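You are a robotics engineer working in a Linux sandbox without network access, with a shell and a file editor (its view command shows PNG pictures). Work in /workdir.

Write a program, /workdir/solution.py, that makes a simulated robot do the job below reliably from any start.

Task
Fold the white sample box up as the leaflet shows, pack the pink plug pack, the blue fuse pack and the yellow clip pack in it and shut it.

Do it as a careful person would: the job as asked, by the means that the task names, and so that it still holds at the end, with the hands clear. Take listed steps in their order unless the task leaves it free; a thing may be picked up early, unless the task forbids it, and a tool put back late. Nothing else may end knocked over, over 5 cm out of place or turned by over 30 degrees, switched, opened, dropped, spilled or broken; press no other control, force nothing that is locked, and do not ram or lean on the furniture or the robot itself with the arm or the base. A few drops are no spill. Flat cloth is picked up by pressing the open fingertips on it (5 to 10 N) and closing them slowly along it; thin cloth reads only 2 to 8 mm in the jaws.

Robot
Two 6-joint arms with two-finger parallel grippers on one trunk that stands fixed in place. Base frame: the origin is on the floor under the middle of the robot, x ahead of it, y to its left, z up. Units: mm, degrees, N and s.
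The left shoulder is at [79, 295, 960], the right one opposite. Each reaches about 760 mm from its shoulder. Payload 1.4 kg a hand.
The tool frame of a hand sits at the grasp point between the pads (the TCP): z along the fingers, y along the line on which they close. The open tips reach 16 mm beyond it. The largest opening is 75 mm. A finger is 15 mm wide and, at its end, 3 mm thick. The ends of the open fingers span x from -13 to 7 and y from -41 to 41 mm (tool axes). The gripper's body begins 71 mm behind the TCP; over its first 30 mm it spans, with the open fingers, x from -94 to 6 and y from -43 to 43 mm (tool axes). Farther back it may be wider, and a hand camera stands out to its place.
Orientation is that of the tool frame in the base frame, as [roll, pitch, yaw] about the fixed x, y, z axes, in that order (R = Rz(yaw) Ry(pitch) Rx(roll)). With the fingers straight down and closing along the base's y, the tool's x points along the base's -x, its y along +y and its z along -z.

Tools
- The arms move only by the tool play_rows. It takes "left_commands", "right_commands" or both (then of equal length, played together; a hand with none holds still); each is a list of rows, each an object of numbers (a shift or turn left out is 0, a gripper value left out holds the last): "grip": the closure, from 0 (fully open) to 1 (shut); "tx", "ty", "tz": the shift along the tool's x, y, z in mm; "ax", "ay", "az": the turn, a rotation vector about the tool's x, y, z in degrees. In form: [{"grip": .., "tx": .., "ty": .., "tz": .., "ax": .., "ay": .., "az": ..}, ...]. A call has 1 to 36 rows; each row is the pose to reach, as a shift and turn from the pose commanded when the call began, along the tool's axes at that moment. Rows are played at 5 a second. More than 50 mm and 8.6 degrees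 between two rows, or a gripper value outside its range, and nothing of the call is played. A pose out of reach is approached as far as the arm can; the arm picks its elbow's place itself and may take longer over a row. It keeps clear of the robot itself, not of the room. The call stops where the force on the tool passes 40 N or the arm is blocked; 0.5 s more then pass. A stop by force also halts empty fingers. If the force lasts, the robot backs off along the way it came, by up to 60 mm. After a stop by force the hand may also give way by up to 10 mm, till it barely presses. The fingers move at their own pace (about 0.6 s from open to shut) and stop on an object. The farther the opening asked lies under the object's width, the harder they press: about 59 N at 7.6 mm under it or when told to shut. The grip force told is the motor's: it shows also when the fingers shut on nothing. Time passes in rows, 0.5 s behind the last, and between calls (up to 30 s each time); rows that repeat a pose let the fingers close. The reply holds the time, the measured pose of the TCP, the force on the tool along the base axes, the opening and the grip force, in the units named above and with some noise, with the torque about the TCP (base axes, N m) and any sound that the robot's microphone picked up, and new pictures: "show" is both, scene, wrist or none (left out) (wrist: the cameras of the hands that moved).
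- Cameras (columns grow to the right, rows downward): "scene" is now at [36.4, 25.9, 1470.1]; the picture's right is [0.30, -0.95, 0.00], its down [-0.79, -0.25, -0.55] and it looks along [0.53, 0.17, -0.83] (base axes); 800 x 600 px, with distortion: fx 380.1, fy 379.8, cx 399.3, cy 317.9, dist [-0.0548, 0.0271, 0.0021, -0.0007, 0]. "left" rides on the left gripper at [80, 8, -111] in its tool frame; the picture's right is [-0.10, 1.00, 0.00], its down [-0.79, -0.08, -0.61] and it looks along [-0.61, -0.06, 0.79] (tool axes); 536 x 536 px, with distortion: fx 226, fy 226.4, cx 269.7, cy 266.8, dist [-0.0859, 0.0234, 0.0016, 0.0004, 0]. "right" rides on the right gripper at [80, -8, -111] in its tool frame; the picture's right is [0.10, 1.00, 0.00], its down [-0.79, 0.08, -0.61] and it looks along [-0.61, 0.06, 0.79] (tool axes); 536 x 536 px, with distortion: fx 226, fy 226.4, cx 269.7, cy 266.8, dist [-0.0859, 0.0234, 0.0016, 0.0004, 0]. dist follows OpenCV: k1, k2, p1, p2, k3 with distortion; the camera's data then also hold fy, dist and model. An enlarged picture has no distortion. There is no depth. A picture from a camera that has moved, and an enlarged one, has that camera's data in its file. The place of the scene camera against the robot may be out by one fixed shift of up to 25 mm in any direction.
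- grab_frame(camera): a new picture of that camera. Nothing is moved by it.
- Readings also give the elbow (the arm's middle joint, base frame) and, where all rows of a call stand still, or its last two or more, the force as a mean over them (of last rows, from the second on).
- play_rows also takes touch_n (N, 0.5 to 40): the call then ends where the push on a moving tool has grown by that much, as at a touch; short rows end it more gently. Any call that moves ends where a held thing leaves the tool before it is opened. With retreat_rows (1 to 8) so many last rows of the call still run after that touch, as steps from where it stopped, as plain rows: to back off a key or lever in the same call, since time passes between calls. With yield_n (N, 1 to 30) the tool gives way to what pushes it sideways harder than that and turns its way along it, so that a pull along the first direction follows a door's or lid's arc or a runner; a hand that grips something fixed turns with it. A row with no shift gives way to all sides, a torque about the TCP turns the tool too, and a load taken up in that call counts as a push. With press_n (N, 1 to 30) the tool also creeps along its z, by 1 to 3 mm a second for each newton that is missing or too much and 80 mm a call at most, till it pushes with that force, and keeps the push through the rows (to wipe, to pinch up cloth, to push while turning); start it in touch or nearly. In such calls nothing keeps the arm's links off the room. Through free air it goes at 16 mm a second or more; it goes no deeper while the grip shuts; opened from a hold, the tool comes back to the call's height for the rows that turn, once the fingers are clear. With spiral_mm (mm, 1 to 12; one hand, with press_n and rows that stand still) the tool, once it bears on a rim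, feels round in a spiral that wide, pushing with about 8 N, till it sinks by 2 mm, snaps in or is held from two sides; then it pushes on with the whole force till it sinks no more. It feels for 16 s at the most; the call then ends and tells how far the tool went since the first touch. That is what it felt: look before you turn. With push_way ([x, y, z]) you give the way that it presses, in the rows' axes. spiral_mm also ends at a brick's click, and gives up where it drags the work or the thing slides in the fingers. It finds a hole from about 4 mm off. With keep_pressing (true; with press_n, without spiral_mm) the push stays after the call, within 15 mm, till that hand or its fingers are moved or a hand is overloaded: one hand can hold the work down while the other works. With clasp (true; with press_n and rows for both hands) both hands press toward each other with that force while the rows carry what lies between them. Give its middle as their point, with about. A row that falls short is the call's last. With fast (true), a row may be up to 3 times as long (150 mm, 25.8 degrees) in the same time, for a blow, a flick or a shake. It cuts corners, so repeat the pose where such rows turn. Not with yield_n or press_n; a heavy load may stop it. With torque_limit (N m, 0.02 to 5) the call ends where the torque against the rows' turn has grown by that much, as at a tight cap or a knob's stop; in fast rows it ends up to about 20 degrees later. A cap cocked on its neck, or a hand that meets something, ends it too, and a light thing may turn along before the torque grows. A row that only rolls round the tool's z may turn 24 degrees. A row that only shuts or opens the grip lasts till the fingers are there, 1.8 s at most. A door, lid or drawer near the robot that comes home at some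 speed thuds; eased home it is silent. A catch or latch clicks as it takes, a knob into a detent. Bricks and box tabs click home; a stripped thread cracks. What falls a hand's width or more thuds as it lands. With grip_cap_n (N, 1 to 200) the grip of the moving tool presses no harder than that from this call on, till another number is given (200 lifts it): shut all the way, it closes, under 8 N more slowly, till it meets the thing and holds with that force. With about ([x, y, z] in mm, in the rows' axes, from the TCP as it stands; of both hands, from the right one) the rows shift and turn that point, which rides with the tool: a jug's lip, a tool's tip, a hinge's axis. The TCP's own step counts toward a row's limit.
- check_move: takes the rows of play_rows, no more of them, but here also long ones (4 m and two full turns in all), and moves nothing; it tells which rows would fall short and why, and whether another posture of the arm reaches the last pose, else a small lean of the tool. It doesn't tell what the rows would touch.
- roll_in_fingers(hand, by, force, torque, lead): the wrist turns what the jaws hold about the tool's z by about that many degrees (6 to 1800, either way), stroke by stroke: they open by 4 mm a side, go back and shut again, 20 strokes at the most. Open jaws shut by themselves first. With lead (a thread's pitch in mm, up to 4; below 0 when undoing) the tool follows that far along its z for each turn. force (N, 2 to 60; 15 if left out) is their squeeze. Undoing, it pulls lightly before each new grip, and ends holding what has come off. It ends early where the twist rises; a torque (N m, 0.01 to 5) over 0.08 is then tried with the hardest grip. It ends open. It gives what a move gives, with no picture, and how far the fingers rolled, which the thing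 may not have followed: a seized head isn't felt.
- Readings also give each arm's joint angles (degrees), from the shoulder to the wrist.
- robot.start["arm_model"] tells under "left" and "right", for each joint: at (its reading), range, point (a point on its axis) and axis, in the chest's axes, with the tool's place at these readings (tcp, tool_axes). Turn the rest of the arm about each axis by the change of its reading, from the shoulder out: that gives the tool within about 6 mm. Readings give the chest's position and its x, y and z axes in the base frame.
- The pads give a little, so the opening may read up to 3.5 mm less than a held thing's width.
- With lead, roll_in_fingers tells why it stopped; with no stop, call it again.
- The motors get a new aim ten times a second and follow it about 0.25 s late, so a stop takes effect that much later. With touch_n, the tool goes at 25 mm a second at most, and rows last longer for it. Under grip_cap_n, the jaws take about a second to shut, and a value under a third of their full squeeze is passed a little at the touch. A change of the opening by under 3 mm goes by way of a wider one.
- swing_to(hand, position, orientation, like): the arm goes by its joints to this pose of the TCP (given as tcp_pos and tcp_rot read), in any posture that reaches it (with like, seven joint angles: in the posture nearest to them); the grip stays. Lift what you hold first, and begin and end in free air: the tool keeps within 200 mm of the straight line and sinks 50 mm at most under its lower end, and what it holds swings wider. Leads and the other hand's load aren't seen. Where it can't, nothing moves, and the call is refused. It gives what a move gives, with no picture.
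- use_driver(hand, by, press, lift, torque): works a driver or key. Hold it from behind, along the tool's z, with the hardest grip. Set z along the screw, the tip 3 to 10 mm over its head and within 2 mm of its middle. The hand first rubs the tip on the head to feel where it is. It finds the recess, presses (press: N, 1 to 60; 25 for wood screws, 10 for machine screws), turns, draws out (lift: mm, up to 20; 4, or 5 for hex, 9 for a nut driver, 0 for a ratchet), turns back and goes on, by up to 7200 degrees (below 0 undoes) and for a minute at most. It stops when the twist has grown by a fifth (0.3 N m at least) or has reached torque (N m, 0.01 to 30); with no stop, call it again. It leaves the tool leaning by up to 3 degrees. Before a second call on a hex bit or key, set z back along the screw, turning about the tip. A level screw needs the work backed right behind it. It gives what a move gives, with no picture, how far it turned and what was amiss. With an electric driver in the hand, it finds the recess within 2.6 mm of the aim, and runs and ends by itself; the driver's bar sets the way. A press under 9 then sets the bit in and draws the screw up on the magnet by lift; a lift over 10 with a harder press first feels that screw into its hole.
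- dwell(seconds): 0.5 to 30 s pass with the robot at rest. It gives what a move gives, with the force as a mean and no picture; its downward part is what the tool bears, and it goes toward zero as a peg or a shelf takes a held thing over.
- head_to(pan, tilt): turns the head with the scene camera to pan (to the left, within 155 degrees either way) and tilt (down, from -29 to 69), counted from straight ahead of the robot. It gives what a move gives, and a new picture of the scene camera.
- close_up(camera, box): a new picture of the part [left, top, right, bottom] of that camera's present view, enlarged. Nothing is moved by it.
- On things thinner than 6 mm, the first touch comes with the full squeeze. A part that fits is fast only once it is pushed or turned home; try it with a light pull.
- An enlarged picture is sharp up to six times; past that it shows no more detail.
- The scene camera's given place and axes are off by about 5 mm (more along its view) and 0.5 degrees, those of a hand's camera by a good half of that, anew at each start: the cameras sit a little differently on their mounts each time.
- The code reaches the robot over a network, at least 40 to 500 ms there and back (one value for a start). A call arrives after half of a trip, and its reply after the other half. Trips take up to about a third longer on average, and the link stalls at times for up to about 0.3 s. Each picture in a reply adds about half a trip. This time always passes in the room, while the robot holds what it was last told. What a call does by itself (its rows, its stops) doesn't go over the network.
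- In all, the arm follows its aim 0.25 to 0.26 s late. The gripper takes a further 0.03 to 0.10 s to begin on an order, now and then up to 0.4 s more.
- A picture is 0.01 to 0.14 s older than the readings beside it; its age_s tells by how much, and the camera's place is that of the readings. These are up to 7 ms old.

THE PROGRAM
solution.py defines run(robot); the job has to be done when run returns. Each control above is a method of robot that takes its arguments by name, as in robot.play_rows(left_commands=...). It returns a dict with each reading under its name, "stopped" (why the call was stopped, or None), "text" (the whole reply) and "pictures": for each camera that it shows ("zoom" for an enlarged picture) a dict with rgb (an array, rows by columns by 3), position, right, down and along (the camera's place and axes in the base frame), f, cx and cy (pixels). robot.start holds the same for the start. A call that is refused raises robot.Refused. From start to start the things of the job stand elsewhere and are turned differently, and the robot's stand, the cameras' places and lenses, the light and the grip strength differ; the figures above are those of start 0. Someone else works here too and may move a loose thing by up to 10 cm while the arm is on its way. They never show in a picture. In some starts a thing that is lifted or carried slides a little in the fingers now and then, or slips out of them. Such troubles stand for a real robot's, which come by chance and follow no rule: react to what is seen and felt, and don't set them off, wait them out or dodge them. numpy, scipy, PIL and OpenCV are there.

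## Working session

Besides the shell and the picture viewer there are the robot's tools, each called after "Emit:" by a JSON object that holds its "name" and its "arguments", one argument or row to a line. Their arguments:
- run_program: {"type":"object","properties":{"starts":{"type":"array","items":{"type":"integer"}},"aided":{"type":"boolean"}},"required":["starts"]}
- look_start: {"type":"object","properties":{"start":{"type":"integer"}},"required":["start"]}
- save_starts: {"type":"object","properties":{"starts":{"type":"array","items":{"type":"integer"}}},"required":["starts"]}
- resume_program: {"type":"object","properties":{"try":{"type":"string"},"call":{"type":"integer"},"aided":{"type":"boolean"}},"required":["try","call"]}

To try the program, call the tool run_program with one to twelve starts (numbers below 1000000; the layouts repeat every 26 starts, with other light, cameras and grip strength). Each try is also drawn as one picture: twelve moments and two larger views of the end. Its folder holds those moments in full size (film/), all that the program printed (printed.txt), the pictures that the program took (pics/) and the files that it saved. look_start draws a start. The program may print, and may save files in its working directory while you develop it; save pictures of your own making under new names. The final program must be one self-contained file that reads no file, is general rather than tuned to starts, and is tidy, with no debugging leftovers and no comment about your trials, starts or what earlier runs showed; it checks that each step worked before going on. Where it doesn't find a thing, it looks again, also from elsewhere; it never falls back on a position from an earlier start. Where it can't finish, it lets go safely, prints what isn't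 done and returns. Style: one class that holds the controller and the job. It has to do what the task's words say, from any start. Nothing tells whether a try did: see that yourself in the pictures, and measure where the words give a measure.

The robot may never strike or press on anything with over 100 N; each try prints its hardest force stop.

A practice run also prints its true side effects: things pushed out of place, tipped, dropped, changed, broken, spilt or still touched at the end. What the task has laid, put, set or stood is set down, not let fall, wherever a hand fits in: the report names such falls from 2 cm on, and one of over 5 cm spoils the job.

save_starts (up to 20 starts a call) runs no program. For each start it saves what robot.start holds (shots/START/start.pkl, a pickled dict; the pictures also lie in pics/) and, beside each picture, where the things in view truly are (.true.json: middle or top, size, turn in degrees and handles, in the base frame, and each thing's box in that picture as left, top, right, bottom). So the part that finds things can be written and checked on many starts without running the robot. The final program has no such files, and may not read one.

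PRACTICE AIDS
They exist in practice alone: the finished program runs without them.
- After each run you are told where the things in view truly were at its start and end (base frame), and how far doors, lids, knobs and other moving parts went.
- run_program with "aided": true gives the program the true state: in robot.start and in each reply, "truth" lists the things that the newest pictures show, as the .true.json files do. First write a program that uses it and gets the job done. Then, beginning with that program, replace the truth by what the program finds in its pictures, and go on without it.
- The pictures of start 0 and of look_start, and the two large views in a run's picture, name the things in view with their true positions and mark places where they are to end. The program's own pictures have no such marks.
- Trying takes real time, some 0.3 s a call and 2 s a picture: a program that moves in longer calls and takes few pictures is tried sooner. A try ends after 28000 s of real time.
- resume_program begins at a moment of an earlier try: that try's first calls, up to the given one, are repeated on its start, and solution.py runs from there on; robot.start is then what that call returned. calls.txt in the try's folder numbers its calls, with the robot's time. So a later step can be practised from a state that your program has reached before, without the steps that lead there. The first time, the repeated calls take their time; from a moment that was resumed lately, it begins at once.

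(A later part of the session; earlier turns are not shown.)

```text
truly, at the start (base frame, mm): white sample box middle [410.0, 37.0, 751.0], turned -18.0 degrees; pink plug pack middle [364.0, -270.0, 759.0], turned -65.0 degrees; white sample box inside top [410.0, 39.0, 753.0], turned -18.0 degrees; blue fuse pack middle [294.0, -146.0, 759.0], turned 89.0 degrees; yellow clip pack middle [444.0, -239.0, 759.0], turned -104.0 degrees; blue trial plug middle [355.0, -365.0, 794.0], turned -90.0 degrees; white sample box left side middle [321.0, 66.0, 751.0], turned to -0.0 degrees (shut 90.0, open 0.0); white sample box left front ear middle [295.0, -16.0, 751.0], turned to -0.0 degrees (shut 90.0, open 0.0); white sample box left back ear middle [346.0, 144.0, 751.0], turned to 0.0 degrees (shut 90.0, open 0.0); white sample box front wall middle [385.0, -42.0, 751.0], turned to -0.0 degrees (shut 90.0, open 0.0); white sample box wall top middle [377.0, -66.0, 751.0], turned to -0.0 degrees (shut 90.0, open 0.0); red trial plug middle [355.0, -430.0, 794.0], turned -90.0 degrees; white sample box inner wall middle [370.0, -89.0, 751.0], turned to 0.0 degrees (shut 90.0, open 0.0); white sample box back wall middle [435.0, 117.0, 751.0], turned to -0.0 degrees (shut 90.0, open 0.0); white twin adaptor middle [457.0, -400.0, 786.0], turned -90.0 degrees; white sample box left lid wing middle [381.0, 219.0, 751.0], turned to 0.0 degrees (shut 90.0, open 0.0)
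truly, at the end (base frame, mm): white sample box middle [394.0, 42.0, 752.0], turned 19.0 degrees; pink plug pack middle [364.0, -270.0, 759.0], turned -65.0 degrees; white sample box inside top [393.0, 44.0, 753.0], turned 19.0 degrees; blue fuse pack middle [294.0, -148.0, 759.0], turned 87.0 degrees; yellow clip pack middle [444.0, -239.0, 759.0], turned -104.0 degrees; red trial plug middle [355.0, -430.0, 794.0], turned -90.0 degrees; blue trial plug middle [355.0, -365.0, 794.0], turned -90.0 degrees; white sample box lid flap middle [318.0, 264.0, 752.0], turned to 0.0 degrees (shut 90.0, open 0.0); orange pilot light middle [340.0, -590.0, 789.0], turned -90.0 degrees; white twin adaptor middle [457.0, -400.0, 786.0], turned -90.0 degrees; white sample box right lid wing middle [419.0, 224.0, 752.0], turned to 0.0 degrees (shut 90.0, open 0.0); white sample box lid middle [341.0, 195.0, 752.0], turned to 0.0 degrees (shut 90.0, open 0.0); white sample box left lid wing middle [262.0, 170.0, 752.0], turned to 0.1 degrees (shut 90.0, open 0.0); pin fit test work board middle [410.0, -590.0, 765.0], turned -90.0 degrees; pin fit tester middle [458.0, -590.0, 780.0], turned -90.0 degrees; white sample box back wall middle [367.0, 121.0, 752.0], turned to -0.1 degrees (shut 90.0, open 0.0)
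truly, parts that move: white sample box left side turns from 90 (shut) to 0 (open) degrees: -0 at the start, -0 to 134.3 on the way, 64.2 at the end; white sample box left front ear turns from 90 (shut) to 0 (open) degrees: -0 at the start, -0.3 to -0 on the way, -0.2 at the end; white sample box left back ear turns from 90 (shut) to 0 (open) degrees: 0 at the start, -0.3 to 161.4 on the way, 95.6 at the end; white sample box front wall turns from 90 (shut) to 0 (open) degrees: -0 at the start, -0 to 0.2 on the way, 0.1 at the end; white sample box wall top turns from 90 (shut) to 0 (open) degrees: -0 at the start, -0 to 0.2 on the way, 0.2 at the end; white sample box inner wall turns from 90 (shut) to 0 (open) degrees: 0 at the start, 0 to 0 on the way, -0 at the end; white sample box back wall turns from 90 (shut) to 0 (open) degrees: -0 at the start, -0.2 to 0.2 on the way, -0.1 at the end; white sample box left lid wing turns from 90 (shut) to 0 (open) degrees: 0 at the start, 0 to 0.1 on the way, 0.1 at the end
on.py", line 1894, in run
    Dev(robot).run()
    ~~~~~~~~~~~~~~^^
  File "solution.py", line 1743, in run
    steps[0][1]()
    ~~~~~~~~~~~^^
  File "solution.py", line 1727, in fold_ears
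    self.fold_ear(ear, "far front ear", "front")
    ~~~~~~~~~~~~~^^^^^^^^^^^^^^^^^^^^^^^^^^^^^^^
  File "solution.py", line 1350, in fold_ear
    self.repeat(act, [ear, PANELS[ear][0]], lambda: self.angle[ear] >= 74, 5, "the box's %s would not fold in" % ear)
    ~~~~~~~~~~~^^^^^^^^^^^^^^^^^^^^^^^^^^^^^^^^^^^^^^^^^^^^^^^^^^^^^^^^^^^^^^^^^^^^^^^^^^^^^^^^^^^^^^^^^^^^^^^^^^^^^^
  File "solution.py", line 1010, in repeat
    self.attempt(act, panels)
    ~~~~~~~~~~~~^^^^^^^^^^^^^
  File "solution.py", line 1863, in attempt
    super().attempt(told,panels)
    ~~~~~~~~~~~~~~~^^^^^^^^^^^^^
  File "solution.py", line 998, in attempt
    act()
    ~~~^^
  File "solution.py", line 1861, in told
    try: act()
         ~~~^^
  File "solution.py", line 1347, in act
    self.make_room(ear, *later)
    ~~~~~~~~~~~~~~^^^^^^^^^^^^^
  File "solution.py", line 1169, in make_room
    self.repeat(lambda: self.slide_box(self.best_shift(steps)), ["near side"],
    ~~~~~~~~~~~^^^^^^^^^^^^^^^^^^^^^^^^^^^^^^^^^^^^^^^^^^^^^^^^^^^^^^^^^^^^^^^
                lambda: self.step_room(steps[0], pose()[None])[0] > 0, 3, None)
                ^^^^^^^^^^^^^^^^^^^^^^^^^^^^^^^^^^^^^^^^^^^^^^^^^^^^^^^^^^^^^^^
  File "solution.py", line 1007, in repeat
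    if done():
       ~~~~^^
  File "solution.py", line 1170, in <lambda>
    lambda: self.step_room(steps[0], pose()[None])[0] > 0, 3, None)
            ~~~~~~~~~~~~~~^^^^^^^^^^^^^^^^^^^^^^^^
  File "solution.py", line 1107, in step_room
    return np.max([self.ear_room(step, shifts[:, None] @ course) for course in best], 0) - 2
           ~~~~~~^^^^^^^^^^^^^^^^^^^^^^^^^^^^^^^^^^^^^^^^^^^^^^^^^^^^^^^^^^^^^^^^^^^^^^^
    return _wrapreduction(a, np.maximum, 'max', axis, None, out,
                          keepdims=keepdims, initial=initial, where=where)
    return ufunc.reduce(obj, axis, dtype, out, **passkwargs)
           ~~~~~~~~~~~~^^^^^^^^^^^^^^^^^^^^^^^^^^^^^^^^^^^^^
ValueError: zero-size array to reduction operation maximum which has no identity

start 9: the program ran to its end; ended at 546 s after 186 calls; force stops 0; side effects: none; picture: runs/073_start9/film.png
truly, at the start (base frame, mm): white sample box middle [549.0, 150.0, 751.0], turned 26.0 degrees; pink plug pack middle [502.0, -50.0, 759.0], turned -83.0 degrees; white sample box inside top [548.0, 151.0, 753.0], turned 26.0 degrees; blue fuse pack middle [547.0, -133.0, 759.0], turned -83.0 degrees; yellow clip pack middle [610.0, -67.0, 759.0], turned -86.0 degrees; white sample box left back ear middle [429.0, 184.0, 751.0], turned to 0.0 degrees (shut 90.0, open 0.0); white sample box left lid wing middle [403.0, 261.0, 751.0], turned to 0.0 degrees (shut 90.0, open 0.0); white sample box left side middle [465.0, 109.0, 751.0], turned to -0.0 degrees (shut 90.0, open 0.0); orange pilot light middle [490.0, -440.0, 789.0], turned -90.0 degrees; white sample box left front ear middle [502.0, 33.0, 751.0], turned to -0.0 degrees (shut 90.0, open 0.0); white sample box back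 wall middle [513.0, 225.0, 751.0], turned to -0.0 degrees (shut 90.0, open 0.0); white sample box lid middle [478.0, 295.0, 751.0], turned to -0.0 degrees (shut 90.0, open 0.0); red trial plug middle [505.0, -280.0, 794.0], turned -90.0 degrees; white sample box lid flap middle [446.0, 361.0, 751.0], turned to 0.0 degrees (shut 90.0, open 0.0); white sample box front wall middle [585.0, 75.0, 751.0], turned to -0.0 degrees (shut 90.0, open 0.0); pin fit test work board middle [560.0, -440.0, 765.0], turned -90.0 degrees
truly, at the end (base frame, mm): white sample box middle [371.0, 175.0, 45.0], turned 176.0 degrees; pink plug pack middle [484.0, -57.0, 759.0], turned -53.0 degrees; white sample box inside top [371.0, 177.0, 44.0], turned 176.0 degrees; blue fuse pack middle [547.0, -133.0, 759.0], turned -83.0 degrees; yellow clip pack middle [610.0, -67.0, 759.0], turned -86.0 degrees; orange pilot light middle [490.0, -440.0, 789.0], turned -90.0 degrees; red trial plug middle [505.0, -280.0, 794.0], turned -90.0 degrees; blue trial plug middle [505.0, -215.0, 794.0], turned -90.0 degrees; pin fit test work board middle [560.0, -440.0, 765.0], turned -90.0 degrees; pin fit tester middle [608.0, -440.0, 780.0], turned -90.0 degrees
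truly, parts that move: white sample box left back ear turns from 90 (shut) to 0 (open) degrees: 0 at the start, -1.7 to 154.6 on the way, 91.6 at the end; white sample box left lid wing turns from 90 (shut) to 0 (open) degrees: 0 at the start, 0 to 0 on the way, -0 at the end; white sample box left side turns from 90 (shut) to 0 (open) degrees: -0 at the start, -0 to 135.1 on the way, 70.9 at the end; white sample box left front ear turns from 90 (shut) to 0 (open) degrees: -0 at the start, -1.7 to -0 on the way, -1.1 at the end; white sample box back wall turns from 90 (shut) to 0 (open) degrees: -0 at the start, -0.2 to 0.2 on the way, -0.2 at the end; white sample box lid turns from 90 (shut) to 0 (open) degrees: -0 at the start, -0.2 to -0 on the way, -0 at the end; white sample box lid flap turns from 90 (shut) to 0 (open) degrees: 0 at the start, 0 to 0 on the way, 0 at the end; white sample box front wall turns from 90 (shut) to 0 (open) degrees: -0 at the start, -0 to 0.4 on the way, 0.4 at the end
Stopped: the box was lost from sight. Not done: folding the ears in, locking the front wall, folding the lid's wings and flap, packing, shutting the box.

start 10: the program ran to its end; ended at 500 s after 191 calls; force stops 0; side effects: none; picture: runs/073_start10/film.png
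truly, at the start (base frame, mm): white sample box middle [374.0, 131.0, 751.0], turned -8.0 degrees; pink plug pack middle [344.0, -105.0, 759.0], turned 23.0 degrees; white sample box inside top [374.0, 133.0, 753.0], turned -8.0 degrees; blue fuse pack middle [415.0, -102.0, 759.0], turned -88.0 degrees; yellow clip pack middle [480.0, -74.0, 759.0], turned -93.0 degrees; blue trial plug middle [355.0, -215.0, 794.0], turned -90.0 degrees; red trial plug middle [355.0, -280.0, 794.0], turned -90.0 degrees; white sample box left front ear middle [271.0, 59.0, 751.0], turned to -0.0 degrees (shut 90.0, open 0.0); white sample box left side middle [282.0, 143.0, 751.0], turned to -0.0 degrees (shut 90.0, open 0.0); white twin adaptor middle [457.0, -250.0, 786.0], turned -90.0 degrees; white sample box front wall middle [363.0, 49.0, 751.0], turned to -0.0 degrees (shut 90.0, open 0.0); white sample box wall top middle [360.0, 24.0, 751.0], turned to -0.0 degrees (shut 90.0, open 0.0); white sample box inner wall middle [357.0, 0.0, 751.0], turned to 0.0 degrees (shut 90.0, open 0.0); white sample box left back ear middle [293.0, 225.0, 751.0], turned to 0.0 degrees (shut 90.0, open 0.0); white sample box back wall middle [385.0, 214.0, 751.0], turned to -0.0 degrees (shut 90.0, open 0.0); white sample box right front ear middle [455.0, 34.0, 751.0], turned to -0.0 degrees (shut 90.0, open 0.0)
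truly, at the end (base frame, mm): white sample box middle [331.0, 108.0, 752.0], turned -7.0 degrees; pink plug pack middle [344.0, -105.0, 759.0], turned 23.0 degrees; white sample box inside top [331.0, 110.0, 753.0], turned -7.0 degrees; blue fuse pack middle [415.0, -102.0, 759.0], turned -88.0 degrees; yellow clip pack middle [480.0, -74.0, 759.0], turned -93.0 degrees; orange pilot light middle [340.0, -440.0, 789.0], turned -90.0 degrees; white sample box lid flap middle [360.0, 341.0, 752.0], turned to 0.0 degrees (shut 90.0, open 0.0); red trial plug middle [355.0, -280.0, 794.0], turned -90.0 degrees; white sample box left lid wing middle [269.0, 281.0, 752.0], turned to 0.0 degrees (shut 90.0, open 0.0); white sample box lid middle [351.0, 268.0, 752.0], turned to 0.1 degrees (shut 90.0, open 0.0); pin fit test work board middle [410.0, -440.0, 765.0], turned -90.0 degrees; white sample box right lid wing middle [433.0, 261.0, 752.0], turned to 0.0 degrees (shut 90.0, open 0.0); pin fit tester middle [458.0, -440.0, 780.0], turned -90.0 degrees; blue trial plug middle [355.0, -215.0, 794.0], turned -90.0 degrees; white sample box left back ear middle [279.0, 171.0, 782.0], turned to 94.8 degrees (shut 90.0, open 0.0); white sample box back wall middle [341.0, 191.0, 752.0], turned to -0.3 degrees (shut 90.0, open 0.0)
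truly, parts that move: white sample box left front ear turns from 90 (shut) to 0 (open) degrees: -0 at the start, -0 to -0 on the way, -0 at the end; white sample box left side turns from 90 (shut) to 0 (open) degrees: -0 at the start, -0 to 131 on the way, 63.1 at the end; white sample box front wall turns from 90 (shut) to 0 (open) degrees: -0 at the start, -0 to 0.7 on the way, 0.4 at the end; white sample box wall top turns from 90 (shut) to 0 (open) degrees: -0 at the start, -0 to -0 on the way, -0 at the end; white sample box inner wall turns from 90 (shut) to 0 (open) degrees: 0 at the start, 0 to 0 on the way, -0 at the end; white sample box left back ear turns from 90 (shut) to 0 (open) degrees: 0 at the start, 0 to 160 on the way, 94.8 at the end; white sample box back wall turns from 90 (shut) to 0 (open) degrees: -0 at the start, -0.4 to 0.1 on the way, -0.3 at the end; white sample box right front ear turns from 90 (shut) to 0 (open) degrees: -0 at the start, -0.5 to -0 on the way, -0.4 at the end
Broke an attempt off: there is no room for both hands at the box
Stopped: the box was lost from sight. Not done: folding the ears in, locking the front wall, folding the lid's wings and flap, packing, shutting the box.

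start 12: the program crashed; ended at 742 s after 224 calls; force stops 0; side effects: plug pack on the floor; picture: runs/073_start12/film.png
truly, at the start (base frame, mm): white sample box middle [499.0, 137.0, 751.0], turned 1.0 degrees; pink plug pack middle [416.0, -23.0, 759.0], turned -77.0 degrees; white sample box inside top [499.0, 139.0, 753.0], turned 1.0 degrees; blue fuse pack middle [489.0, -88.0, 759.0], turned 92.0 degrees; yellow clip pack middle [420.0, -135.0, 759.0], turned 91.0 degrees; blue trial plug middle [455.0, -215.0, 794.0], turned -90.0 degrees; red trial plug middle [455.0, -280.0, 794.0], turned -90.0 degrees; white sample box left side middle [406.0, 136.0, 751.0], turned to -0.0 degrees (shut 90.0, open 0.0); white sample box left back ear middle [405.0, 218.0, 751.0], turned to 0.0 degrees (shut 90.0, open 0.0); white sample box left front ear middle [407.0, 51.0, 751.0], turned to -0.0 degrees (shut 90.0, open 0.0); white sample box left lid wing middle [414.0, 300.0, 751.0], turned to 0.0 degrees (shut 90.0, open 0.0); white twin adaptor middle [557.0, -250.0, 786.0], turned -90.0 degrees; white sample box inner wall middle [501.0, 5.0, 751.0], turned to 0.0 degrees (shut 90.0, open 0.0); white sample box back wall middle [498.0, 221.0, 751.0], turned to -0.0 degrees (shut 90.0, open 0.0); white sample box front wall middle [500.0, 54.0, 751.0], turned to -0.0 degrees (shut 90.0, open 0.0); white sample box wall top middle [501.0, 29.0, 751.0], turned to -0.0 degrees (shut 90.0, open 0.0)
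truly, at the end (base frame, mm): white sample box middle [456.0, 152.0, 751.0], turned 21.0 degrees; pink plug pack middle [367.0, 173.0, 9.0], turned -98.0 degrees; white sample box inside top [456.0, 153.0, 753.0], turned 21.0 degrees; blue fuse pack middle [489.0, -88.0, 759.0], turned 92.0 degrees; yellow clip pack middle [420.0, -135.0, 759.0], turned 91.0 degrees; white sample box lid flap middle [372.0, 371.0, 752.0], turned to 0.0 degrees (shut 90.0, open 0.0); white sample box lid middle [398.0, 302.0, 752.0], turned to 0.0 degrees (shut 90.0, open 0.0); white sample box left lid wing middle [320.0, 275.0, 752.0], turned to 0.0 degrees (shut 90.0, open 0.0); white sample box right lid wing middle [474.0, 334.0, 752.0], turned to 0.1 degrees (shut 90.0, open 0.0); orange pilot light middle [440.0, -440.0, 789.0], turned -90.0 degrees; white sample box left back ear middle [381.0, 182.0, 781.0], turned to 96.8 degrees (shut 90.0, open 0.0); white sample box back wall middle [426.0, 229.0, 751.0], turned to -0.0 degrees (shut 90.0, open 0.0); white sample box right back ear middle [484.0, 226.0, 778.0], turned to 87.2 degrees (shut 90.0, open 0.0); red trial plug middle [455.0, -280.0, 794.0], turned -90.0 degrees; white sample box left side middle [381.0, 123.0, 771.0], turned to 63.4 degrees (shut 90.0, open 0.0); pin fit test work board middle [510.0, -440.0, 765.0], turned -90.0 degrees
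truly, parts that move: white sample box left side turns from 90 (shut) to 0 (open) degrees: -0 at the start, -0 to 127.7 on the way, 63.4 at the end; white sample box left back ear turns from 90 (shut) to 0 (open) degrees: 0 at the start, 0 to 163 on the way, 96.8 at the end; white sample box left front ear turns from 90 (shut) to 0 (open) degrees: -0 at the start, -0 to -0 on the way, -0 at the end; white sample box left lid wing turns from 90 (shut) to 0 (open) degrees: 0 at the start, 0 to 0 on the way, 0 at the end; white sample box inner wall turns from 90 (shut) to 0 (open) degrees: 0 at the start, 0 to 0.4 on the way, 0.4 at the end; white sample box back wall turns from 90 (shut) to 0 (open) degrees: -0 at the start, -0.3 to 0.3 on the way, -0 at the end; white sample box front wall turns from 90 (shut) to 0 (open) degrees: -0 at the start, -0 to 0.3 on the way, 0.2 at the end; white sample box wall top turns from 90 (shut) to 0 (open) degrees: -0 at the start, -0.4 to -0 on the way, -0.3 at the end
on.py", line 1894, in run
    Dev(robot).run()
    ~~~~~~~~~~~~~~^^
  File "solution.py", line 1743, in run
    steps[0][1]()
    ~~~~~~~~~~~^^
  File "solution.py", line 1727, in fold_ears
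    self.fold_ear(ear, "far front ear", "front")
    ~~~~~~~~~~~~~^^^^^^^^^^^^^^^^^^^^^^^^^^^^^^^
  File "solution.py", line 1350, in fold_ear
    self.repeat(act, [ear, PANELS[ear][0]], lambda: self.angle[ear] >= 74, 5, "the box's %s would not fold in" % ear)
    ~~~~~~~~~~~^^^^^^^^^^^^^^^^^^^^^^^^^^^^^^^^^^^^^^^^^^^^^^^^^^^^^^^^^^^^^^^^^^^^^^^^^^^^^^^^^^^^^^^^^^^^^^^^^^^^^^
  File "solution.py", line 1010, in repeat
    self.attempt(act, panels)
    ~~~~~~~~~~~~^^^^^^^^^^^^^
  File "solution.py", line 1863, in attempt
    super().attempt(told,panels)
    ~~~~~~~~~~~~~~~^^^^^^^^^^^^^
  File "solution.py", line 998, in attempt
    act()
    ~~~^^
  File "solution.py", line 1861, in told
    try: act()
         ~~~^^
  File "solution.py", line 1347, in act
    self.make_room(ear, *later)
    ~~~~~~~~~~~~~~^^^^^^^^^^^^^
  File "solution.py", line 1169, in make_room
    self.repeat(lambda: self.slide_box(self.best_shift(steps)), ["near side"],
    ~~~~~~~~~~~^^^^^^^^^^^^^^^^^^^^^^^^^^^^^^^^^^^^^^^^^^^^^^^^^^^^^^^^^^^^^^^
                lambda: self.step_room(steps[0], pose()[None])[0] > 0, 3, None)
                ^^^^^^^^^^^^^^^^^^^^^^^^^^^^^^^^^^^^^^^^^^^^^^^^^^^^^^^^^^^^^^^
  File "solution.py", line 1007, in repeat
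    if done():
       ~~~~^^
  File "solution.py", line 1170, in <lambda>
    lambda: self.step_room(steps[0], pose()[None])[0] > 0, 3, None)
            ~~~~~~~~~~~~~~^^^^^^^^^^^^^^^^^^^^^^^^
  File "solution.py", line 1107, in step_room
    return np.max([self.ear_room(step, shifts[:, None] @ course) for course in best], 0) - 2
           ~~~~~~^^^^^^^^^^^^^^^^^^^^^^^^^^^^^^^^^^^^^^^^^^^^^^^^^^^^^^^^^^^^^^^^^^^^^^^
    return _wrapreduction(a, np.maximum, 'max', axis, None, out,
                          keepdims=keepdims, initial=initial, where=where)
    return ufunc.reduce(obj, axis, dtype, out, **passkwargs)
           ~~~~~~~~~~~~^^^^^^^^^^^^^^^^^^^^^^^^^^^^^^^^^^^^^
ValueError: zero-size array to reduction operation maximum which has no identity
```

```bash
cd /workdir; cat src/00_head.py src/10_arm.py
```

```text
"""Fold the white sample box, pack the three packs in it and shut it.

Frames: "base" is the robot's; "table" lies in the table top where the flat blank was first seen; "box" rides
on the underside of the box's floor, with y toward the lid and z up. Units are mm, degrees and N.
"""
from functools import cache
from itertools import product

import cv2
import numpy as np
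from numpy.linalg import inv, norm
from scipy.ndimage import map_coordinates
from scipy.optimize import least_squares
from scipy.spatial.distance import cdist
from scipy.spatial.transform import Rotation

HANDS = ("left", "right")

# The arm's links, and its joints' ranges from the shoulder to the wrist.
SHOULDER_OUT, UPPER_ARM, FOREARM, ELBOW_BEND, WRIST_LINK = 20.0, 264.0, 252.2, 13.76, 74.0
WRIST_TO_TCP = np.array([44.0, 0.0, 166.3])
JOINT_LOW = np.array([-140.0, -88.0, 26.0, -88.0, -88.0, -118.0])
JOINT_HIGH = np.array([140.0, 118.0, 175.0, 88.0, 88.0, 118.0])
JOINT_STIFFNESS = np.array([70.0, 70.0, 45.0, 12.5, 10.5, 10.5])  # N m / rad
JOINT_LAG = np.array([0.16, 0.32, 0.28, 0.24, 0.3, 0.27])  # by which friction keeps a joint short of its aim
MOST_GIVE = 102.0  # a call that ends with the hand much farther than this from its aim counts as blocked
PASSING_GIVE = 160.0
MOST_ROWS = 36
ELBOW_STEPS = (9.0, 18.0)  # a row's most for a stretched and for a bent elbow; faster, its friction reads as a force
DOWN = np.diag([-1.0, 1.0, -1.0])
TRUNK_FRONT, TRUNK_TOP = 168.0, 875.0
LEAFLET_LEAN = 28.0
FULL_OPENING = 75.0
TIP = 16.0  # how far the fingertips reach beyond the TCP
FINGER_BACK = (-22.0, 0.0, 0.0)  # a point between the fingers' slanted backs

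# The blank: each panel's parent, a point on its crease, the crease's axis, and its outline when flat.
CARD = 3.0
CREASE_MOMENT = 1.55  # N mm that bend one mm of crease
PANELS = {
    "floor": (None, (0, 0), (1, 0), [(-71.5, -61.5), (71.5, -61.5), (71.5, 61.5), (-71.5, 61.5)]),
    "front": ("floor", (0, -61.5), (-1, 0), [(-72.8, -61.5), (-72.8, -104.6), (72.8, -104.6), (72.8, -61.5)]),
    "rim": ("front", (0, -104.6), (-1, 0), [(-68.7, -104.6), (-68.7, -111.3), (68.7, -111.3), (68.7, -104.6)]),
    "inner": ("rim", (0, -111.3), (-1, 0),
              [(-68.7, -111.3), (-66, -151.1), (-56.7, -151.1), (-54.7, -154), (-23.7, -154), (-21.7, -151.1),
               (21.7, -151.1), (23.7, -154), (54.7, -154), (56.7, -151.1), (66, -151.1), (68.7, -111.3)]),
    "back": ("floor", (0, 61.5), (1, 0), [(71.5, 61.5), (71.5, 104.7), (-71.5, 104.7), (-71.5, 61.5)]),
    "lid": ("back", (0, 104.7), (1, 0), [(67, 104.7), (67, 217.6), (-67, 217.6), (-67, 104.7)]),
    "flap": ("lid", (0, 217.6), (1, 0), [(62.3, 217.6), (50.7, 252), (-50.7, 252), (-62.3, 217.6)]),
}
for _side, _s in (("far", 1), ("near", -1)):
    for _name, _parent, _point, _axis, _outline in (
            ("side", "floor", (71.5, 0), (0, -1), [(71.5, -58.2), (114.5, -58.2), (114.5, 58.2), (71.5, 58.2)]),
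            ("front ear", _side + " side", (94, -58.2), (-1, 0),
             [(75.6, -58.2), (75.6, -113), (103, -113), (112.6, -93), (112.6, -58.2)]),
            ("back ear", _side + " side", (94, 58.2), (1, 0),
             [(112.6, 58.2), (112.6, 88), (103, 108.4), (75.6, 108.4), (75.6, 58.2)]),
            ("wing", "lid", (67, 161), (0, -1),
             [(67, 111), (74, 112.7), (80, 116.8), (87, 123.7), (94, 134.7), (102, 149), (102, 197.2), (67, 210.2)])):
        PANELS[_side + " " + _name] = (_parent, (_s * _point[0], _point[1]), (_axis[0], _s * _axis[1]),
                                       [(_s * x, y) for x, y in _outline][::_s])
SLOTS = [[(x, -56.5), (x, -52), (x + 37, -52), (x + 37, -56.5)] for x in (-57.5, 20.5)]

# The packs: each one's size, and two mixes of red, green and blue that are both large for its colour alone.
PACKS = {"pink plug pack": ((62, 36, 19), [(2, -2, 0), (0, -5, 6)]),
         "blue fuse pack": ((50, 30, 18), [(-1, 0, 1), (0, -2, 2)]),
         "yellow clip pack": ((55, 40, 19), [(0, 0.8, -0.8), (-2, 3, 0)])}
# Where they go in the box, each with its turn; mirrored will do as well. They have to leave room for the wings and flap.
BERTHS = {"pink plug pack": (25, 23, 0), "blue fuse pack": (26, -23, 0), "yellow clip pack": (-36, 3, 90)}
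STOWAGE = [(-63.5, -48), (63.5, -48), (63.5, 56), (-63.5, 56)]
CROWDED_BEYOND, CROWD_HEIGHT = 320.0, 75.0  # this far before the blank's floor, other things stand among the packs
CORNERS = np.array(list(product((-1, 1), repeat=3)))

# How light things look; two that are only one step apart may look alike.
CUT, BACKGROUND, STEEP, LEVEL = range(4)

# Pinching a panel: its width and the places along its crease that suit; the forces down, inward and of the grip.
PINCHES = {"near side": (43, (0, 22, -22, 45, -45)), "far side": (43, (0, 22, -22, 45, -45)),
           "near wing": (35, (-10, 3, -27)), "far wing": (35, (10, -3, 27)),
           "flap": (34.4, (0, 20, -20, 38, -38)), "rim": (46.5, (0,))}
PINCH_PUSH, PINCH_PULL, PINCH_GRIP = 22.0, 10.0, 15.0
TILTS = (0, 15, -15, 30, -30)
EAR_SWEEPS = (146.0, 138.0)  # of the back and of the front ears

# Strokes across a crease: the inner fingertip's place (outward, up), the inward roll, the opening, the push (inward,
# down), how near the hand has to come, and how many seconds it stays.
LOOSELY = 99.0


def by_outer_tip(out, up, roll, opening, *others):
    return out - opening * np.cos(np.radians(roll)), up - opening * np.sin(np.radians(roll)), roll, opening, *others


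def by_flap(back, rise, flap, off, opening, *others):
    """A row with the outer fingertip some way off the flap, at some angles of the back wall, the lid's rise and the flap."""
    tip = np.exp(1j * np.radians([90, back, 180 - rise, 180 - rise + flap])) @ [1.5, 43.2, 112.9, 21.5 - (1.5 + off) * 1j]
    return by_outer_tip(-123 - tip.real, tip.imag, rise - 65, opening, *others)


# The front wall: getting under its end and lifting it; pushing that end over or, if it is bent far, taking it between
# the fingers; tucking it into the box; squeezing the two walls together; pulling the inner one down into the slots.
WEDGE = [(108, 25, -45, 0, 0, 0, LOOSELY, 0), (102, 4, -45, 0, 0, 0, 3.5, 0), (99, 1, -45, 0, 0, 1.5, LOOSELY, 0),
         (80, 1, -45, 0, 1, 1, 6, 0), (66, 20, -45, 0, 2.5, -1.5, 12, 0), (56, 38, -42, 0, 3, -1.5, 10, 0),
         (46, 50, -38, 0, 2, -1.5, 10, 0), (31, 61, -34, 0, 2, -1, 10, 0), (14, 68, -30, 0, 2, 0, 10, 0),
         (-4, 68, -28, 0, 2.5, 1, 6, 1), (20, 68, -30, 0, 0, 0, LOOSELY, 0), (64, 62, -35, 0, 0, 0, LOOSELY, 0)]
PUSH_OVER = [(70, 58, -35, 0, 0, 0, LOOSELY, 0), (31, 59, -34, 10, 1, 0, 8, 0), (14, 66, -29, 20, 1.5, 0, 8, 0),
             (-2, 67, -24, 25, 2, 1, 5, 0), (-13, 64, -22, 25, 3, 2.5, 4, 0), (-17, 56, -22, 25, 3, 7, LOOSELY, 0)]
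FORK = [by_outer_tip(*row) for row in (
    (85, 50, -48, 20, 0, 0, LOOSELY, 0), (58, 20, -50, 20, 0, 0, 3, 0), (40, 27, -50, 20, 1, 0, 8, 0),
    (25, 33, -50, 20, 1.5, 0, 9, 0), (14, 35, -50, 20, 2.5, 0, 9, 0), (5, 35, -48, 30, 4, 0, 4, 0),
    (3.5, 33, -40, 34, 5, 1, 3, 0), (3.5, 35, -28, 30.5, 3, 7, LOOSELY, 0))]
TUCK = [by_outer_tip(*row) for row in (
    (4, 39, -20, 25, 2, 8, LOOSELY, 1), (3.5, 34, -17, 25, 2, 8, LOOSELY, 1), (3.5, 28, -10, 28.2, 2, 8, LOOSELY, 1),
    (3.5, 19, 0, 28.2, 1.5, 7, LOOSELY, 0.6), (3.5, 10, 0, 28.2, 1, 5, 5, 0.6))]
ASTRIDE = [by_outer_tip(*row) for row in ((10, 66, 0, 40, 0, 0, LOOSELY, 0), (8, 11, 0, 36, 0, 0, 3, 0))]
SQUEEZE = [by_outer_tip(*row) for row in (
    (3, 11, 0, 25, 0, 0, 3.5, 0), (2.5, 11, 0, 17, 0, 0, LOOSELY, 0.6), (-3, 11, 0, 0, 0, 0, LOOSELY, 1.6))]
PULL_DOWN = [by_outer_tip(*row) for row in (
    (-3, 10, 0, 0, 0, 12, LOOSELY, 0.4), (-3, 7, 0, 0, 0, 26, LOOSELY, 2), (-3, 7, 0, 0, 0, 1, LOOSELY, 0),
    (10, 9, 0, 32, 0, 0, LOOSELY, 0.6), (14, 64, 0, 55, 0, 0, LOOSELY, 0))]
PRESS_RIM = [(-3.8, 58, 0, 0, 0, 0, 1.5, 0), (-3.8, 50, 0, 0, 0, 0, 1.5, 0), (-3.8, 46, 0, 0, 0, 2, LOOSELY, 0),
             (-3.8, 46, 0, 0, 0, 10, LOOSELY, 0.4), (-3.8, 46, 0, 0, 0, 22, LOOSELY, 1), (-3.8, 60, 0, 0, 0, 0, LOOSELY, 0)]

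# The lid. The right hand tips the box by its front wall, keeps it from sliding, and then takes the lid's corner
# between its fingertips to fold the flap in. The left hand gets under the lid, turns it over, and then backs the box.
TIP_BOX = [(-17, 62, 0, 27, 0, 0, LOOSELY, 0), (-17, 52, 0, 27, 0, 0, 2.5, 0), (-17, 27, 0, 27, 0, 0, 3, 0),
           (-3.3, 27, 0, 0, 0, 0, LOOSELY, 1), (3.4, 31, -14, 0, 0, -1.5, LOOSELY, 0)]
HOLD_BOX = [(-3.3, 27, 0, 0, 0, 0, 2, 0), (-3.3, 27, 0, 0, 0, 8, LOOSELY, 0)]
STOP_FRONT = [by_outer_tip(*row) for row in (
    (-3.3, 27, 0, 0, 1, 0, LOOSELY, 0), (3, 27, 0, 24, 0.5, 0, LOOSELY, 0.6), (2, 40, -5, 28, 0.5, 0, LOOSELY, 0),
    (2, 38, -25, 40, 0.5, 0, LOOSELY, 0), (3, 35, -45, 40, 0.5, 0, LOOSELY, 0), (4, 34, -48, 0, 0.5, 0, LOOSELY, 0.6))]
TURN_LID = [(188, 44, -45, 0, 0, 0, LOOSELY, 0), (180, 10, -45, 0, 0, 0, 4, 0), (130, 14, -45, 0, 0, 0, 9, 0),
            (122, 45, -45, 0, 0, -1.5, 9, 0), (104, 80, -45, 0, 1, -1, 9, 0), (80, 104, -43, 0, 1, -1, 9, 0),
            (54, 119, -40, 0, 1.5, 0, 9, 0), (6, 131, -40, 0, 1.5, 0, 9, 0), (-28, 127, -42, 0, 2, 1, 6, 0),
            (-54, 113, -34, 0, 1.5, 1.5, 9, 0), (-70, 92, -28, 0, 1, 2, 2.5, 0)]
STOP_BACK = [(-62, 112, -28, 0, 0, 0, LOOSELY, 0), (30, 100, -12, 0, 0, 0, LOOSELY, 0), (30, 8, -8, 0, 0, 0, 3, 0),
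             (12, 4, -8, 0, 0, 0, 2, 0), (12, -2, -8, 0, 0, 3, LOOSELY, 0), (12, 0, -8, 0, 0, 15, LOOSELY, 0)]
TAKE_FLAP = [(24, 45, -48, 0, 0, 0, LOOSELY, 0), (30, 105, -45, 0, 0, 0, LOOSELY, 0), by_flap(91, 32, 58, 22, 34, 0, 0, LOOSELY, 0),
             by_flap(91, 32, 58, 9, 34, 0, 0, 2, 0), by_flap(91, 32, 64, 0, 34, 1.3, 2.2, LOOSELY, 0)]
FOLD_FLAP = [by_flap(89, 31, 74, 0, 34, 2.2, 2.5, 3, 0), by_flap(86, 28, 87, 0, 30.5, 3.2, 2.6, 3, 0),
             by_flap(86, 25, 98, 0, 27, 4, 2.6, 2.5, 0), by_flap(86, 21, 107, 0, 27, 4.8, 2.4, 2, 0),
             by_flap(86, 17, 107, 0, 27, 4.8, 2.2, 2.5, 0), by_flap(86, 13.5, 104, 0, 27, 4.2, 2, LOOSELY, 0)]
PRESS_LID = [by_outer_tip(*row) for row in (
    (-9, 48, -38, 30.5, 1, 2, LOOSELY, 0), (-4.5, 47, -25, 34, 0, 2.5, 3, 0), (-4, 46.5, -10, 34, 0, 4, LOOSELY, 0),
    (-4, 46, 2.5, 34, 0, 9, LOOSELY, 3), (-4, 46, 2.5, 34, 0, 0, LOOSELY, 0), (-4, 75, 0, 34, 0, 0, LOOSELY, 0))]

# Who works at which crease and which way round; the rows and the spots on the table that a step needs room for.
AT_FRONT, AT_BACK = ("right", "front", 1), ("left", "back", -1)
STRADDLES = {"front": ({AT_FRONT: [WEDGE[1], PUSH_OVER[3], FORK[1], TUCK[4], PRESS_RIM[0]]},
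                       [(0, -140, 5), (0, -165, 5), (0, -182, 20), (0, 25, 0)]),
             "lid": ({AT_FRONT: [TIP_BOX[0], TAKE_FLAP[1], TAKE_FLAP[2], FOLD_FLAP[-1], PRESS_LID[-1]],
                      AT_BACK: [TURN_LID[0], TURN_LID[7], TURN_LID[-1], STOP_BACK[1], STOP_BACK[-1]]}, [(0, 75, 0)])}


class Stuck(Exception):
    """A step that could not be done."""


class Astray(Stuck):
    """An attempt that was broken off; it may be made again after a new look."""


def other(hand):
    return HANDS[hand == "left"]


def turn(axis, angles):
    """The rotation about x, y or z by an angle, or by each of many."""
    k, angles = "xyz".index(axis), np.radians(angles)
    i, j = (k + 1) % 3, (k + 2) % 3
    matrix = np.zeros(np.shape(angles) + (3, 3))
    matrix[..., k, k], matrix[..., i, i], matrix[..., j, j] = 1.0, np.cos(angles), np.cos(angles)
    matrix[..., j, i], matrix[..., i, j] = np.sin(angles), -np.sin(angles)
    return matrix


def pose(position=(0, 0, 0), rotation=np.eye(3)):
    position, rotation = np.asarray(position, float), np.asarray(rotation, float)
    matrix = np.zeros(np.broadcast_shapes(position.shape[:-1], rotation.shape[:-2]) + (4, 4))
    matrix[..., :3, :3], matrix[..., :3, 3], matrix[..., 3, 3] = rotation, position, 1.0
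    return matrix


def from_step(step):
    """The pose of a shift and a rotation vector."""
    step = np.array(step, float)
    return pose(step[..., :3], Rotation.from_rotvec(step[..., 3:], degrees=True).as_matrix())


def to_step(matrix):
    return np.concatenate([matrix[..., :3, 3], Rotation.from_matrix(matrix[..., :3, :3]).as_rotvec(degrees=True)], -1)


def placed(points, rotation, point_in_tool):
    """The tool poses that bring a point of the tool to given points."""
    return pose(np.asarray(points, float) - (rotation @ np.asarray(point_in_tool, float)[..., None])[..., 0], rotation)


def apply(matrix, points):
    return np.asarray(points, float) @ matrix[:3, :3].T + matrix[:3, 3]


def unit(vectors):
    vectors = np.asarray(vectors, float)
    return vectors / np.maximum(norm(vectors, axis=-1, keepdims=True), 1e-9)


def moved_by(matrices, points):
    """Some points, as each of many poses moves them."""
    return np.asarray(points, float) @ np.swapaxes(matrices[..., :3, :3], -1, -2) + matrices[..., None, :3, 3]


def borders(outline):
    """The lines (a, b, c) around an outline's convex hull, with ax + by + c below zero inside."""
    corners = cv2.convexHull(np.float32(outline)[:, :2].copy())[:, 0].astype(float)
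    normals = unit(np.roll(corners, -1, 0) - corners)[:, ::-1] * [1, -1]
    return np.c_[normals, -(corners * normals).sum(1)]


def outside(outline, points):
    """How far points lie outside an outline's convex hull, seen from above."""
    lines = borders(outline)
    return (points[..., :2] @ lines[:, :2].T + lines[:, 2]).max(-1)


def apart(one, other):
    """How unlike two poses are, with a degree weighed like a millimetre."""
    return norm(to_step(inv(one) @ other))


# Out of the scene camera's view; from there the left hand's camera sees the box from its end.
PARKED = {"left": pose([320, 400, 1000], turn("z", -64) @ turn("y", -40) @ DOWN),
          "right": pose([230, -430, 1000], turn("z", 42) @ DOWN)}


class BoxJob:
    """The controller and the job."""

    def __init__(self, robot):
        self.robot = robot
        self.reading = robot.start
        chest = np.array(robot.start["chest position"])
        self.shoulder = {h: chest + [*robot.start["arm_model"][h]["point"][0][:2], 0.0] for h in HANDS}
        self.command = {h: self.read_pose(h) for h in HANDS}
        self.aimed = {h: self.inverse(h, self.command[h]) for h in HANDS}
        self.lead = {h: np.zeros(6) for h in HANDS}
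        self.sag = {h: np.zeros(6) for h in HANDS}
        self.opening = {h: FULL_OPENING for h in HANDS}
        self.holder = None
        self.unsure = set()
        self.joint_error = {h: np.zeros(6) for h in HANDS}
        self.arm_base = {h: pose() for h in HANDS}
        self.mount = {h: inv(self.read_pose(h)) @ self.camera_pose(robot.start["pictures"][h]) for h in HANDS}
        self.mount_error = {h: np.zeros(6) for h in HANDS}
        self.sightings = {h: [] for h in HANDS}
        self.sighted_at = {}
        self.tip_rays = {}
        self.lens = dict(robot.start["pictures"])
        self.scene_base = pose()
        self.table = pose()
        self.box = pose()
        self.leaflet = pose()
        self.angle = dict.fromkeys(PANELS, 0.0)
        self.ground = self.box_points()
        self.packs = {}
        self.set_down = set()
        self.clicks = 0
        self.setbacks = 0

    # ---------------------------------------------------------------- the arms

    def read_pose(self, hand):
        roll, pitch, yaw = self.reading[hand + "_tcp_rot"]
        return pose(self.reading[hand + "_tcp_pos"], turn("z", yaw) @ turn("y", pitch) @ turn("x", roll))

    def forward(self, hand, joints):
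        """The tool's pose in the base frame at these joint angles."""
        q = np.radians(joints)
        upper, fore, wrist = q[..., 1], q[..., 1] + q[..., 2] - np.radians(ELBOW_BEND), q[..., 1:4].sum(-1)
        out = SHOULDER_OUT + UPPER_ARM * np.sin(upper) + FOREARM * np.sin(fore) + WRIST_LINK * np.sin(wrist)
        up = UPPER_ARM * np.cos(upper) + FOREARM * np.cos(fore) + WRIST_LINK * np.cos(wrist)
        rotation = (turn("z", joints[..., 0]) @ turn("y", np.degrees(wrist)) @ turn("x", joints[..., 4])
                    @ turn("z", joints[..., 5]))
        centre = self.shoulder[hand] + np.stack([out * np.cos(q[..., 0]), out * np.sin(q[..., 0]), up], -1)
        return pose(centre + rotation @ WRIST_TO_TCP, rotation)

    def inverse(self, hand, poses):
        """The joint angles for poses in the base frame; out of reach, the elbow leaves its range."""
        x, z = poses[..., :3, 0], poses[..., :3, 2]
        centre = poses[..., :3, 3] - poses[..., :3, :3] @ WRIST_TO_TCP - self.shoulder[hand]
        swing = np.arctan2(centre[..., 1], centre[..., 0])
        radial = np.stack([np.cos(swing), np.sin(swing), 0 * swing], -1)
        across = np.cross([0, 0, 1], radial)
        wrist = np.arctan2((z * radial).sum(-1), z[..., 2]) % (2 * np.pi)
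        lean = -np.arcsin(np.clip((z * across).sum(-1), -1, 1))
        unrolled = unit(np.cross(across, z))
        roll = np.arctan2((np.cross(unrolled, x) * z).sum(-1), (unrolled * x).sum(-1))
        out = (centre * radial).sum(-1) - SHOULDER_OUT - WRIST_LINK * np.sin(wrist)
        up = centre[..., 2] - WRIST_LINK * np.cos(wrist)
        stretch = (out ** 2 + up ** 2 - UPPER_ARM ** 2 - FOREARM ** 2) / (2 * UPPER_ARM * FOREARM)
        bend = np.arccos(np.clip(stretch, -1, 1)) - np.arccosh(np.maximum(stretch, 1))
        upper = np.arctan2(out, up) - np.arctan2(FOREARM * np.sin(bend), UPPER_ARM + FOREARM * np.cos(bend))
        elbow = bend + np.radians(ELBOW_BEND)
        return np.degrees(np.stack([swing, upper, elbow, wrist - upper - elbow, lean, roll], -1))

    def true_pose(self, hand, read):
        """Where the tool truly is in the table frame when the motors read this pose."""
        return self.arm_base[hand] @ self.forward(hand, self.inverse(hand, read) + self.joint_error[hand])

    def joints_for(self, hand, poses):
        return self.inverse(hand, inv(self.arm_base[hand]) @ poses) - self.joint_error[hand]

    @staticmethod
    def within_range(joints, margin):
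        """The nearest joint angles that the arm can take; an overstretched arm is drawn in along itself."""
        joints = joints + np.maximum(JOINT_LOW[2] + margin - joints[..., 2:3], 0) * [0, -0.49, 1, -0.51, 0, 0]
        return np.clip(joints, JOINT_LOW + margin, JOINT_HIGH - margin)

    def where(self, hand):
        return self.true_pose(hand, self.read_pose(hand))

    def aim(self, hand):
        return self.arm_base[hand] @ self.forward(hand, self.aimed[hand] + self.joint_error[hand])

    def force(self, hand):
        """The force on the tool along the box's axes."""
        force = self.reading.get(hand + "_mean force") or self.reading[hand + "_wrist_force"]
        return (self.table @ self.box)[:3, :3].T @ force

    def pushing(self, hand, tools, forces, point_in_tool=(0, 0, TIP), most=MOST_GIVE):
        """The poses to ask for so that the soft arm stays at poses and pushes with forces, both in the box frame."""
        frame = inv(self.box) @ self.arm_base[hand]
        joints = self.inverse(hand, inv(frame) @ tools)
        nudged = frame @ self.forward(hand, joints[..., None, :] + np.vstack([np.zeros(6), np.eye(6)]) * 0.01)
        tips = nudged[..., :3, 3] + (nudged[..., :3, :3] * np.asarray(point_in_tool)[..., None, None, :]).sum(-1)
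        levers = (tips[..., 1:, :] - tips[..., :1, :]) / 1000 / np.radians(0.01)
        turns = (levers * np.asarray(forces, float)[..., None, :]).sum(-1) / JOINT_STIFFNESS
        give = 950 * norm((levers * turns[..., None]).sum(-2), axis=-1, keepdims=True)
        return frame @ self.forward(hand, joints + np.degrees(turns) / np.maximum(give / most, 1))

    @staticmethod
    def spread(start, poses, step, angle=7.0):
        """Poses along straight lines through the given ones, at most a row apart."""
        rows = []
        for goal in poses:
            whole = to_step(inv(start) @ goal)
            count = max(1, int(np.ceil(max(norm(whole[:3]) / step, norm(whole[3:]) / angle) - 0.05)))
            rows += list(start @ from_step(np.outer(np.arange(1, count + 1) / count, whole)))
            start = goal
        return rows

    def rows_for(self, hand, tools, step, openings):
        """The motor poses and grips of the rows that lead through poses in the box frame.

        The motors are asked for a little more than the aim, against sag and friction; the last aim and lead are
        returned too.
        """
        rows, grips, last, aimed, lead = [self.command[hand]], [], self.aim(hand), self.aimed[hand], self.lead[hand]
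        for tool, width in zip(self.box @ np.array(tools), np.broadcast_to(openings, len(tools))):
            for joints in self.within_range(self.joints_for(hand, np.array(self.spread(last, [tool], step))), 0.5):
                parts = 1 + int(abs(joints - aimed)[2] / np.interp(joints[2], (40, 80), ELBOW_STEPS))
                for change in [(joints - aimed) / parts] * parts:
                    aimed = aimed + change
                    lead = lead + (JOINT_LAG * np.sign(change) - self.sag[hand] - lead) * (1 - np.exp(-abs(change)))
                    rows += self.spread(rows[-1], [self.forward(hand, aimed + lead)], 47.0, 8.1)
            grips, last = grips + [1 - float(width) / FULL_OPENING] * (len(rows) - 1 - len(grips)), tool
        return rows[1:], grips, aimed, lead

    def move(self, hand, tools, step=30.0, opening=None, rest=0, **options):
        """Lead a hand through poses in the box frame, with one opening or one for each; False if it was stopped."""
        rows, grips, aimed, lead = self.rows_for(hand, list(tools) or [inv(self.box) @ self.aim(hand)], step,
                                                 self.opening[hand] if opening is None else opening)
        rows, grips = np.array(rows + rows[-1:] * rest), grips + grips[-1:] * rest
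        self.opening[hand] = (1 - grips[-1]) * FULL_OPENING
        for first in range(0, len(rows), MOST_ROWS):
            steps = to_step(inv(self.command[hand]) @ rows[first:first + MOST_ROWS]).tolist()
            commands = [dict(zip(("tx", "ty", "tz", "ax", "ay", "az"), s), grip=g) for s, g in zip(steps, grips[first:])]
            self.reading = self.robot.play_rows(**{hand + "_commands": commands}, **options)
            self.clicks += self.reading["text"].count("click")
            self.command[hand], self.aimed[hand], self.lead[hand] = rows[first:first + MOST_ROWS][-1], aimed, lead
            if self.reading["stopped"] or hand + " hand out of reach" in self.reading["text"]:
                self.commanded(hand, self.read_pose(hand))
                self.unsure.add(hand)
            if self.reading["stopped"]:
                return False
        return True

    def push(self, hand, *course, **options):
        """Move a hand, and break the attempt off if it is stopped."""
        if not self.move(hand, *course, **options):
            raise Astray("the %s hand was stopped" % hand)

    def wait(self, seconds):
        self.reading = self.robot.dwell(seconds=seconds)

    def commanded(self, hand, command):
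        self.command[hand], self.lead[hand] = command, -self.sag[hand]
        self.aimed[hand] = self.inverse(hand, command) + self.sag[hand]

    def swing(self, hand, goal):
        """Go by the joints to a pose in the base frame; False if the arm finds no way."""
        angles = Rotation.from_matrix(goal[:3, :3]).as_euler("xyz", degrees=True)
        try:
            self.reading = self.robot.swing_to(hand=hand, position=goal[:3, 3].tolist(), orientation=angles.tolist())
        except self.robot.Refused:
            return False
        self.commanded(hand, self.read_pose(hand) if self.reading["stopped"] else goal)
        self.unsure.discard(hand)
        return True

    def regain(self, hand):
        """After a stop it isn't known which pose the rows count from; set it anew, a little higher."""
        for _ in range(3):
            joints = self.within_range(self.inverse(hand, pose([0, 0, 10]) @ self.read_pose(hand)), 3)
            if self.swing(hand, self.forward(hand, joints)):
                return
            self.move(hand, [pose([0, 0, 30]) @ inv(self.box) @ self.where(hand)])

    def tip(self, hand):
        """Where the middle between a hand's fingertips is in the box frame."""
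        return apply(inv(self.box) @ self.where(hand), (0, 0, TIP))

    def settle(self, hand, within):
        """In free air, learn how the arm sags, and make up for what the fingertips are still off their aim."""
        for attempt in range(5):
            short = np.clip(self.aimed[hand] - self.inverse(hand, self.read_pose(hand)), -1, 1)
            off = norm(apply(inv(self.box) @ self.aim(hand), (0, 0, TIP)) - self.tip(hand))
            self.sag[hand] = self.sag[hand] - 0.25 * short * (attempt == 0 and hand not in self.unsure)
            if off < within:
                return
            if off > 20 or hand in self.unsure:
                raise Astray("the %s hand did not get to its place" % hand)
            self.lead[hand] = self.lead[hand] + 0.8 * short
            self.move(hand, [])
```

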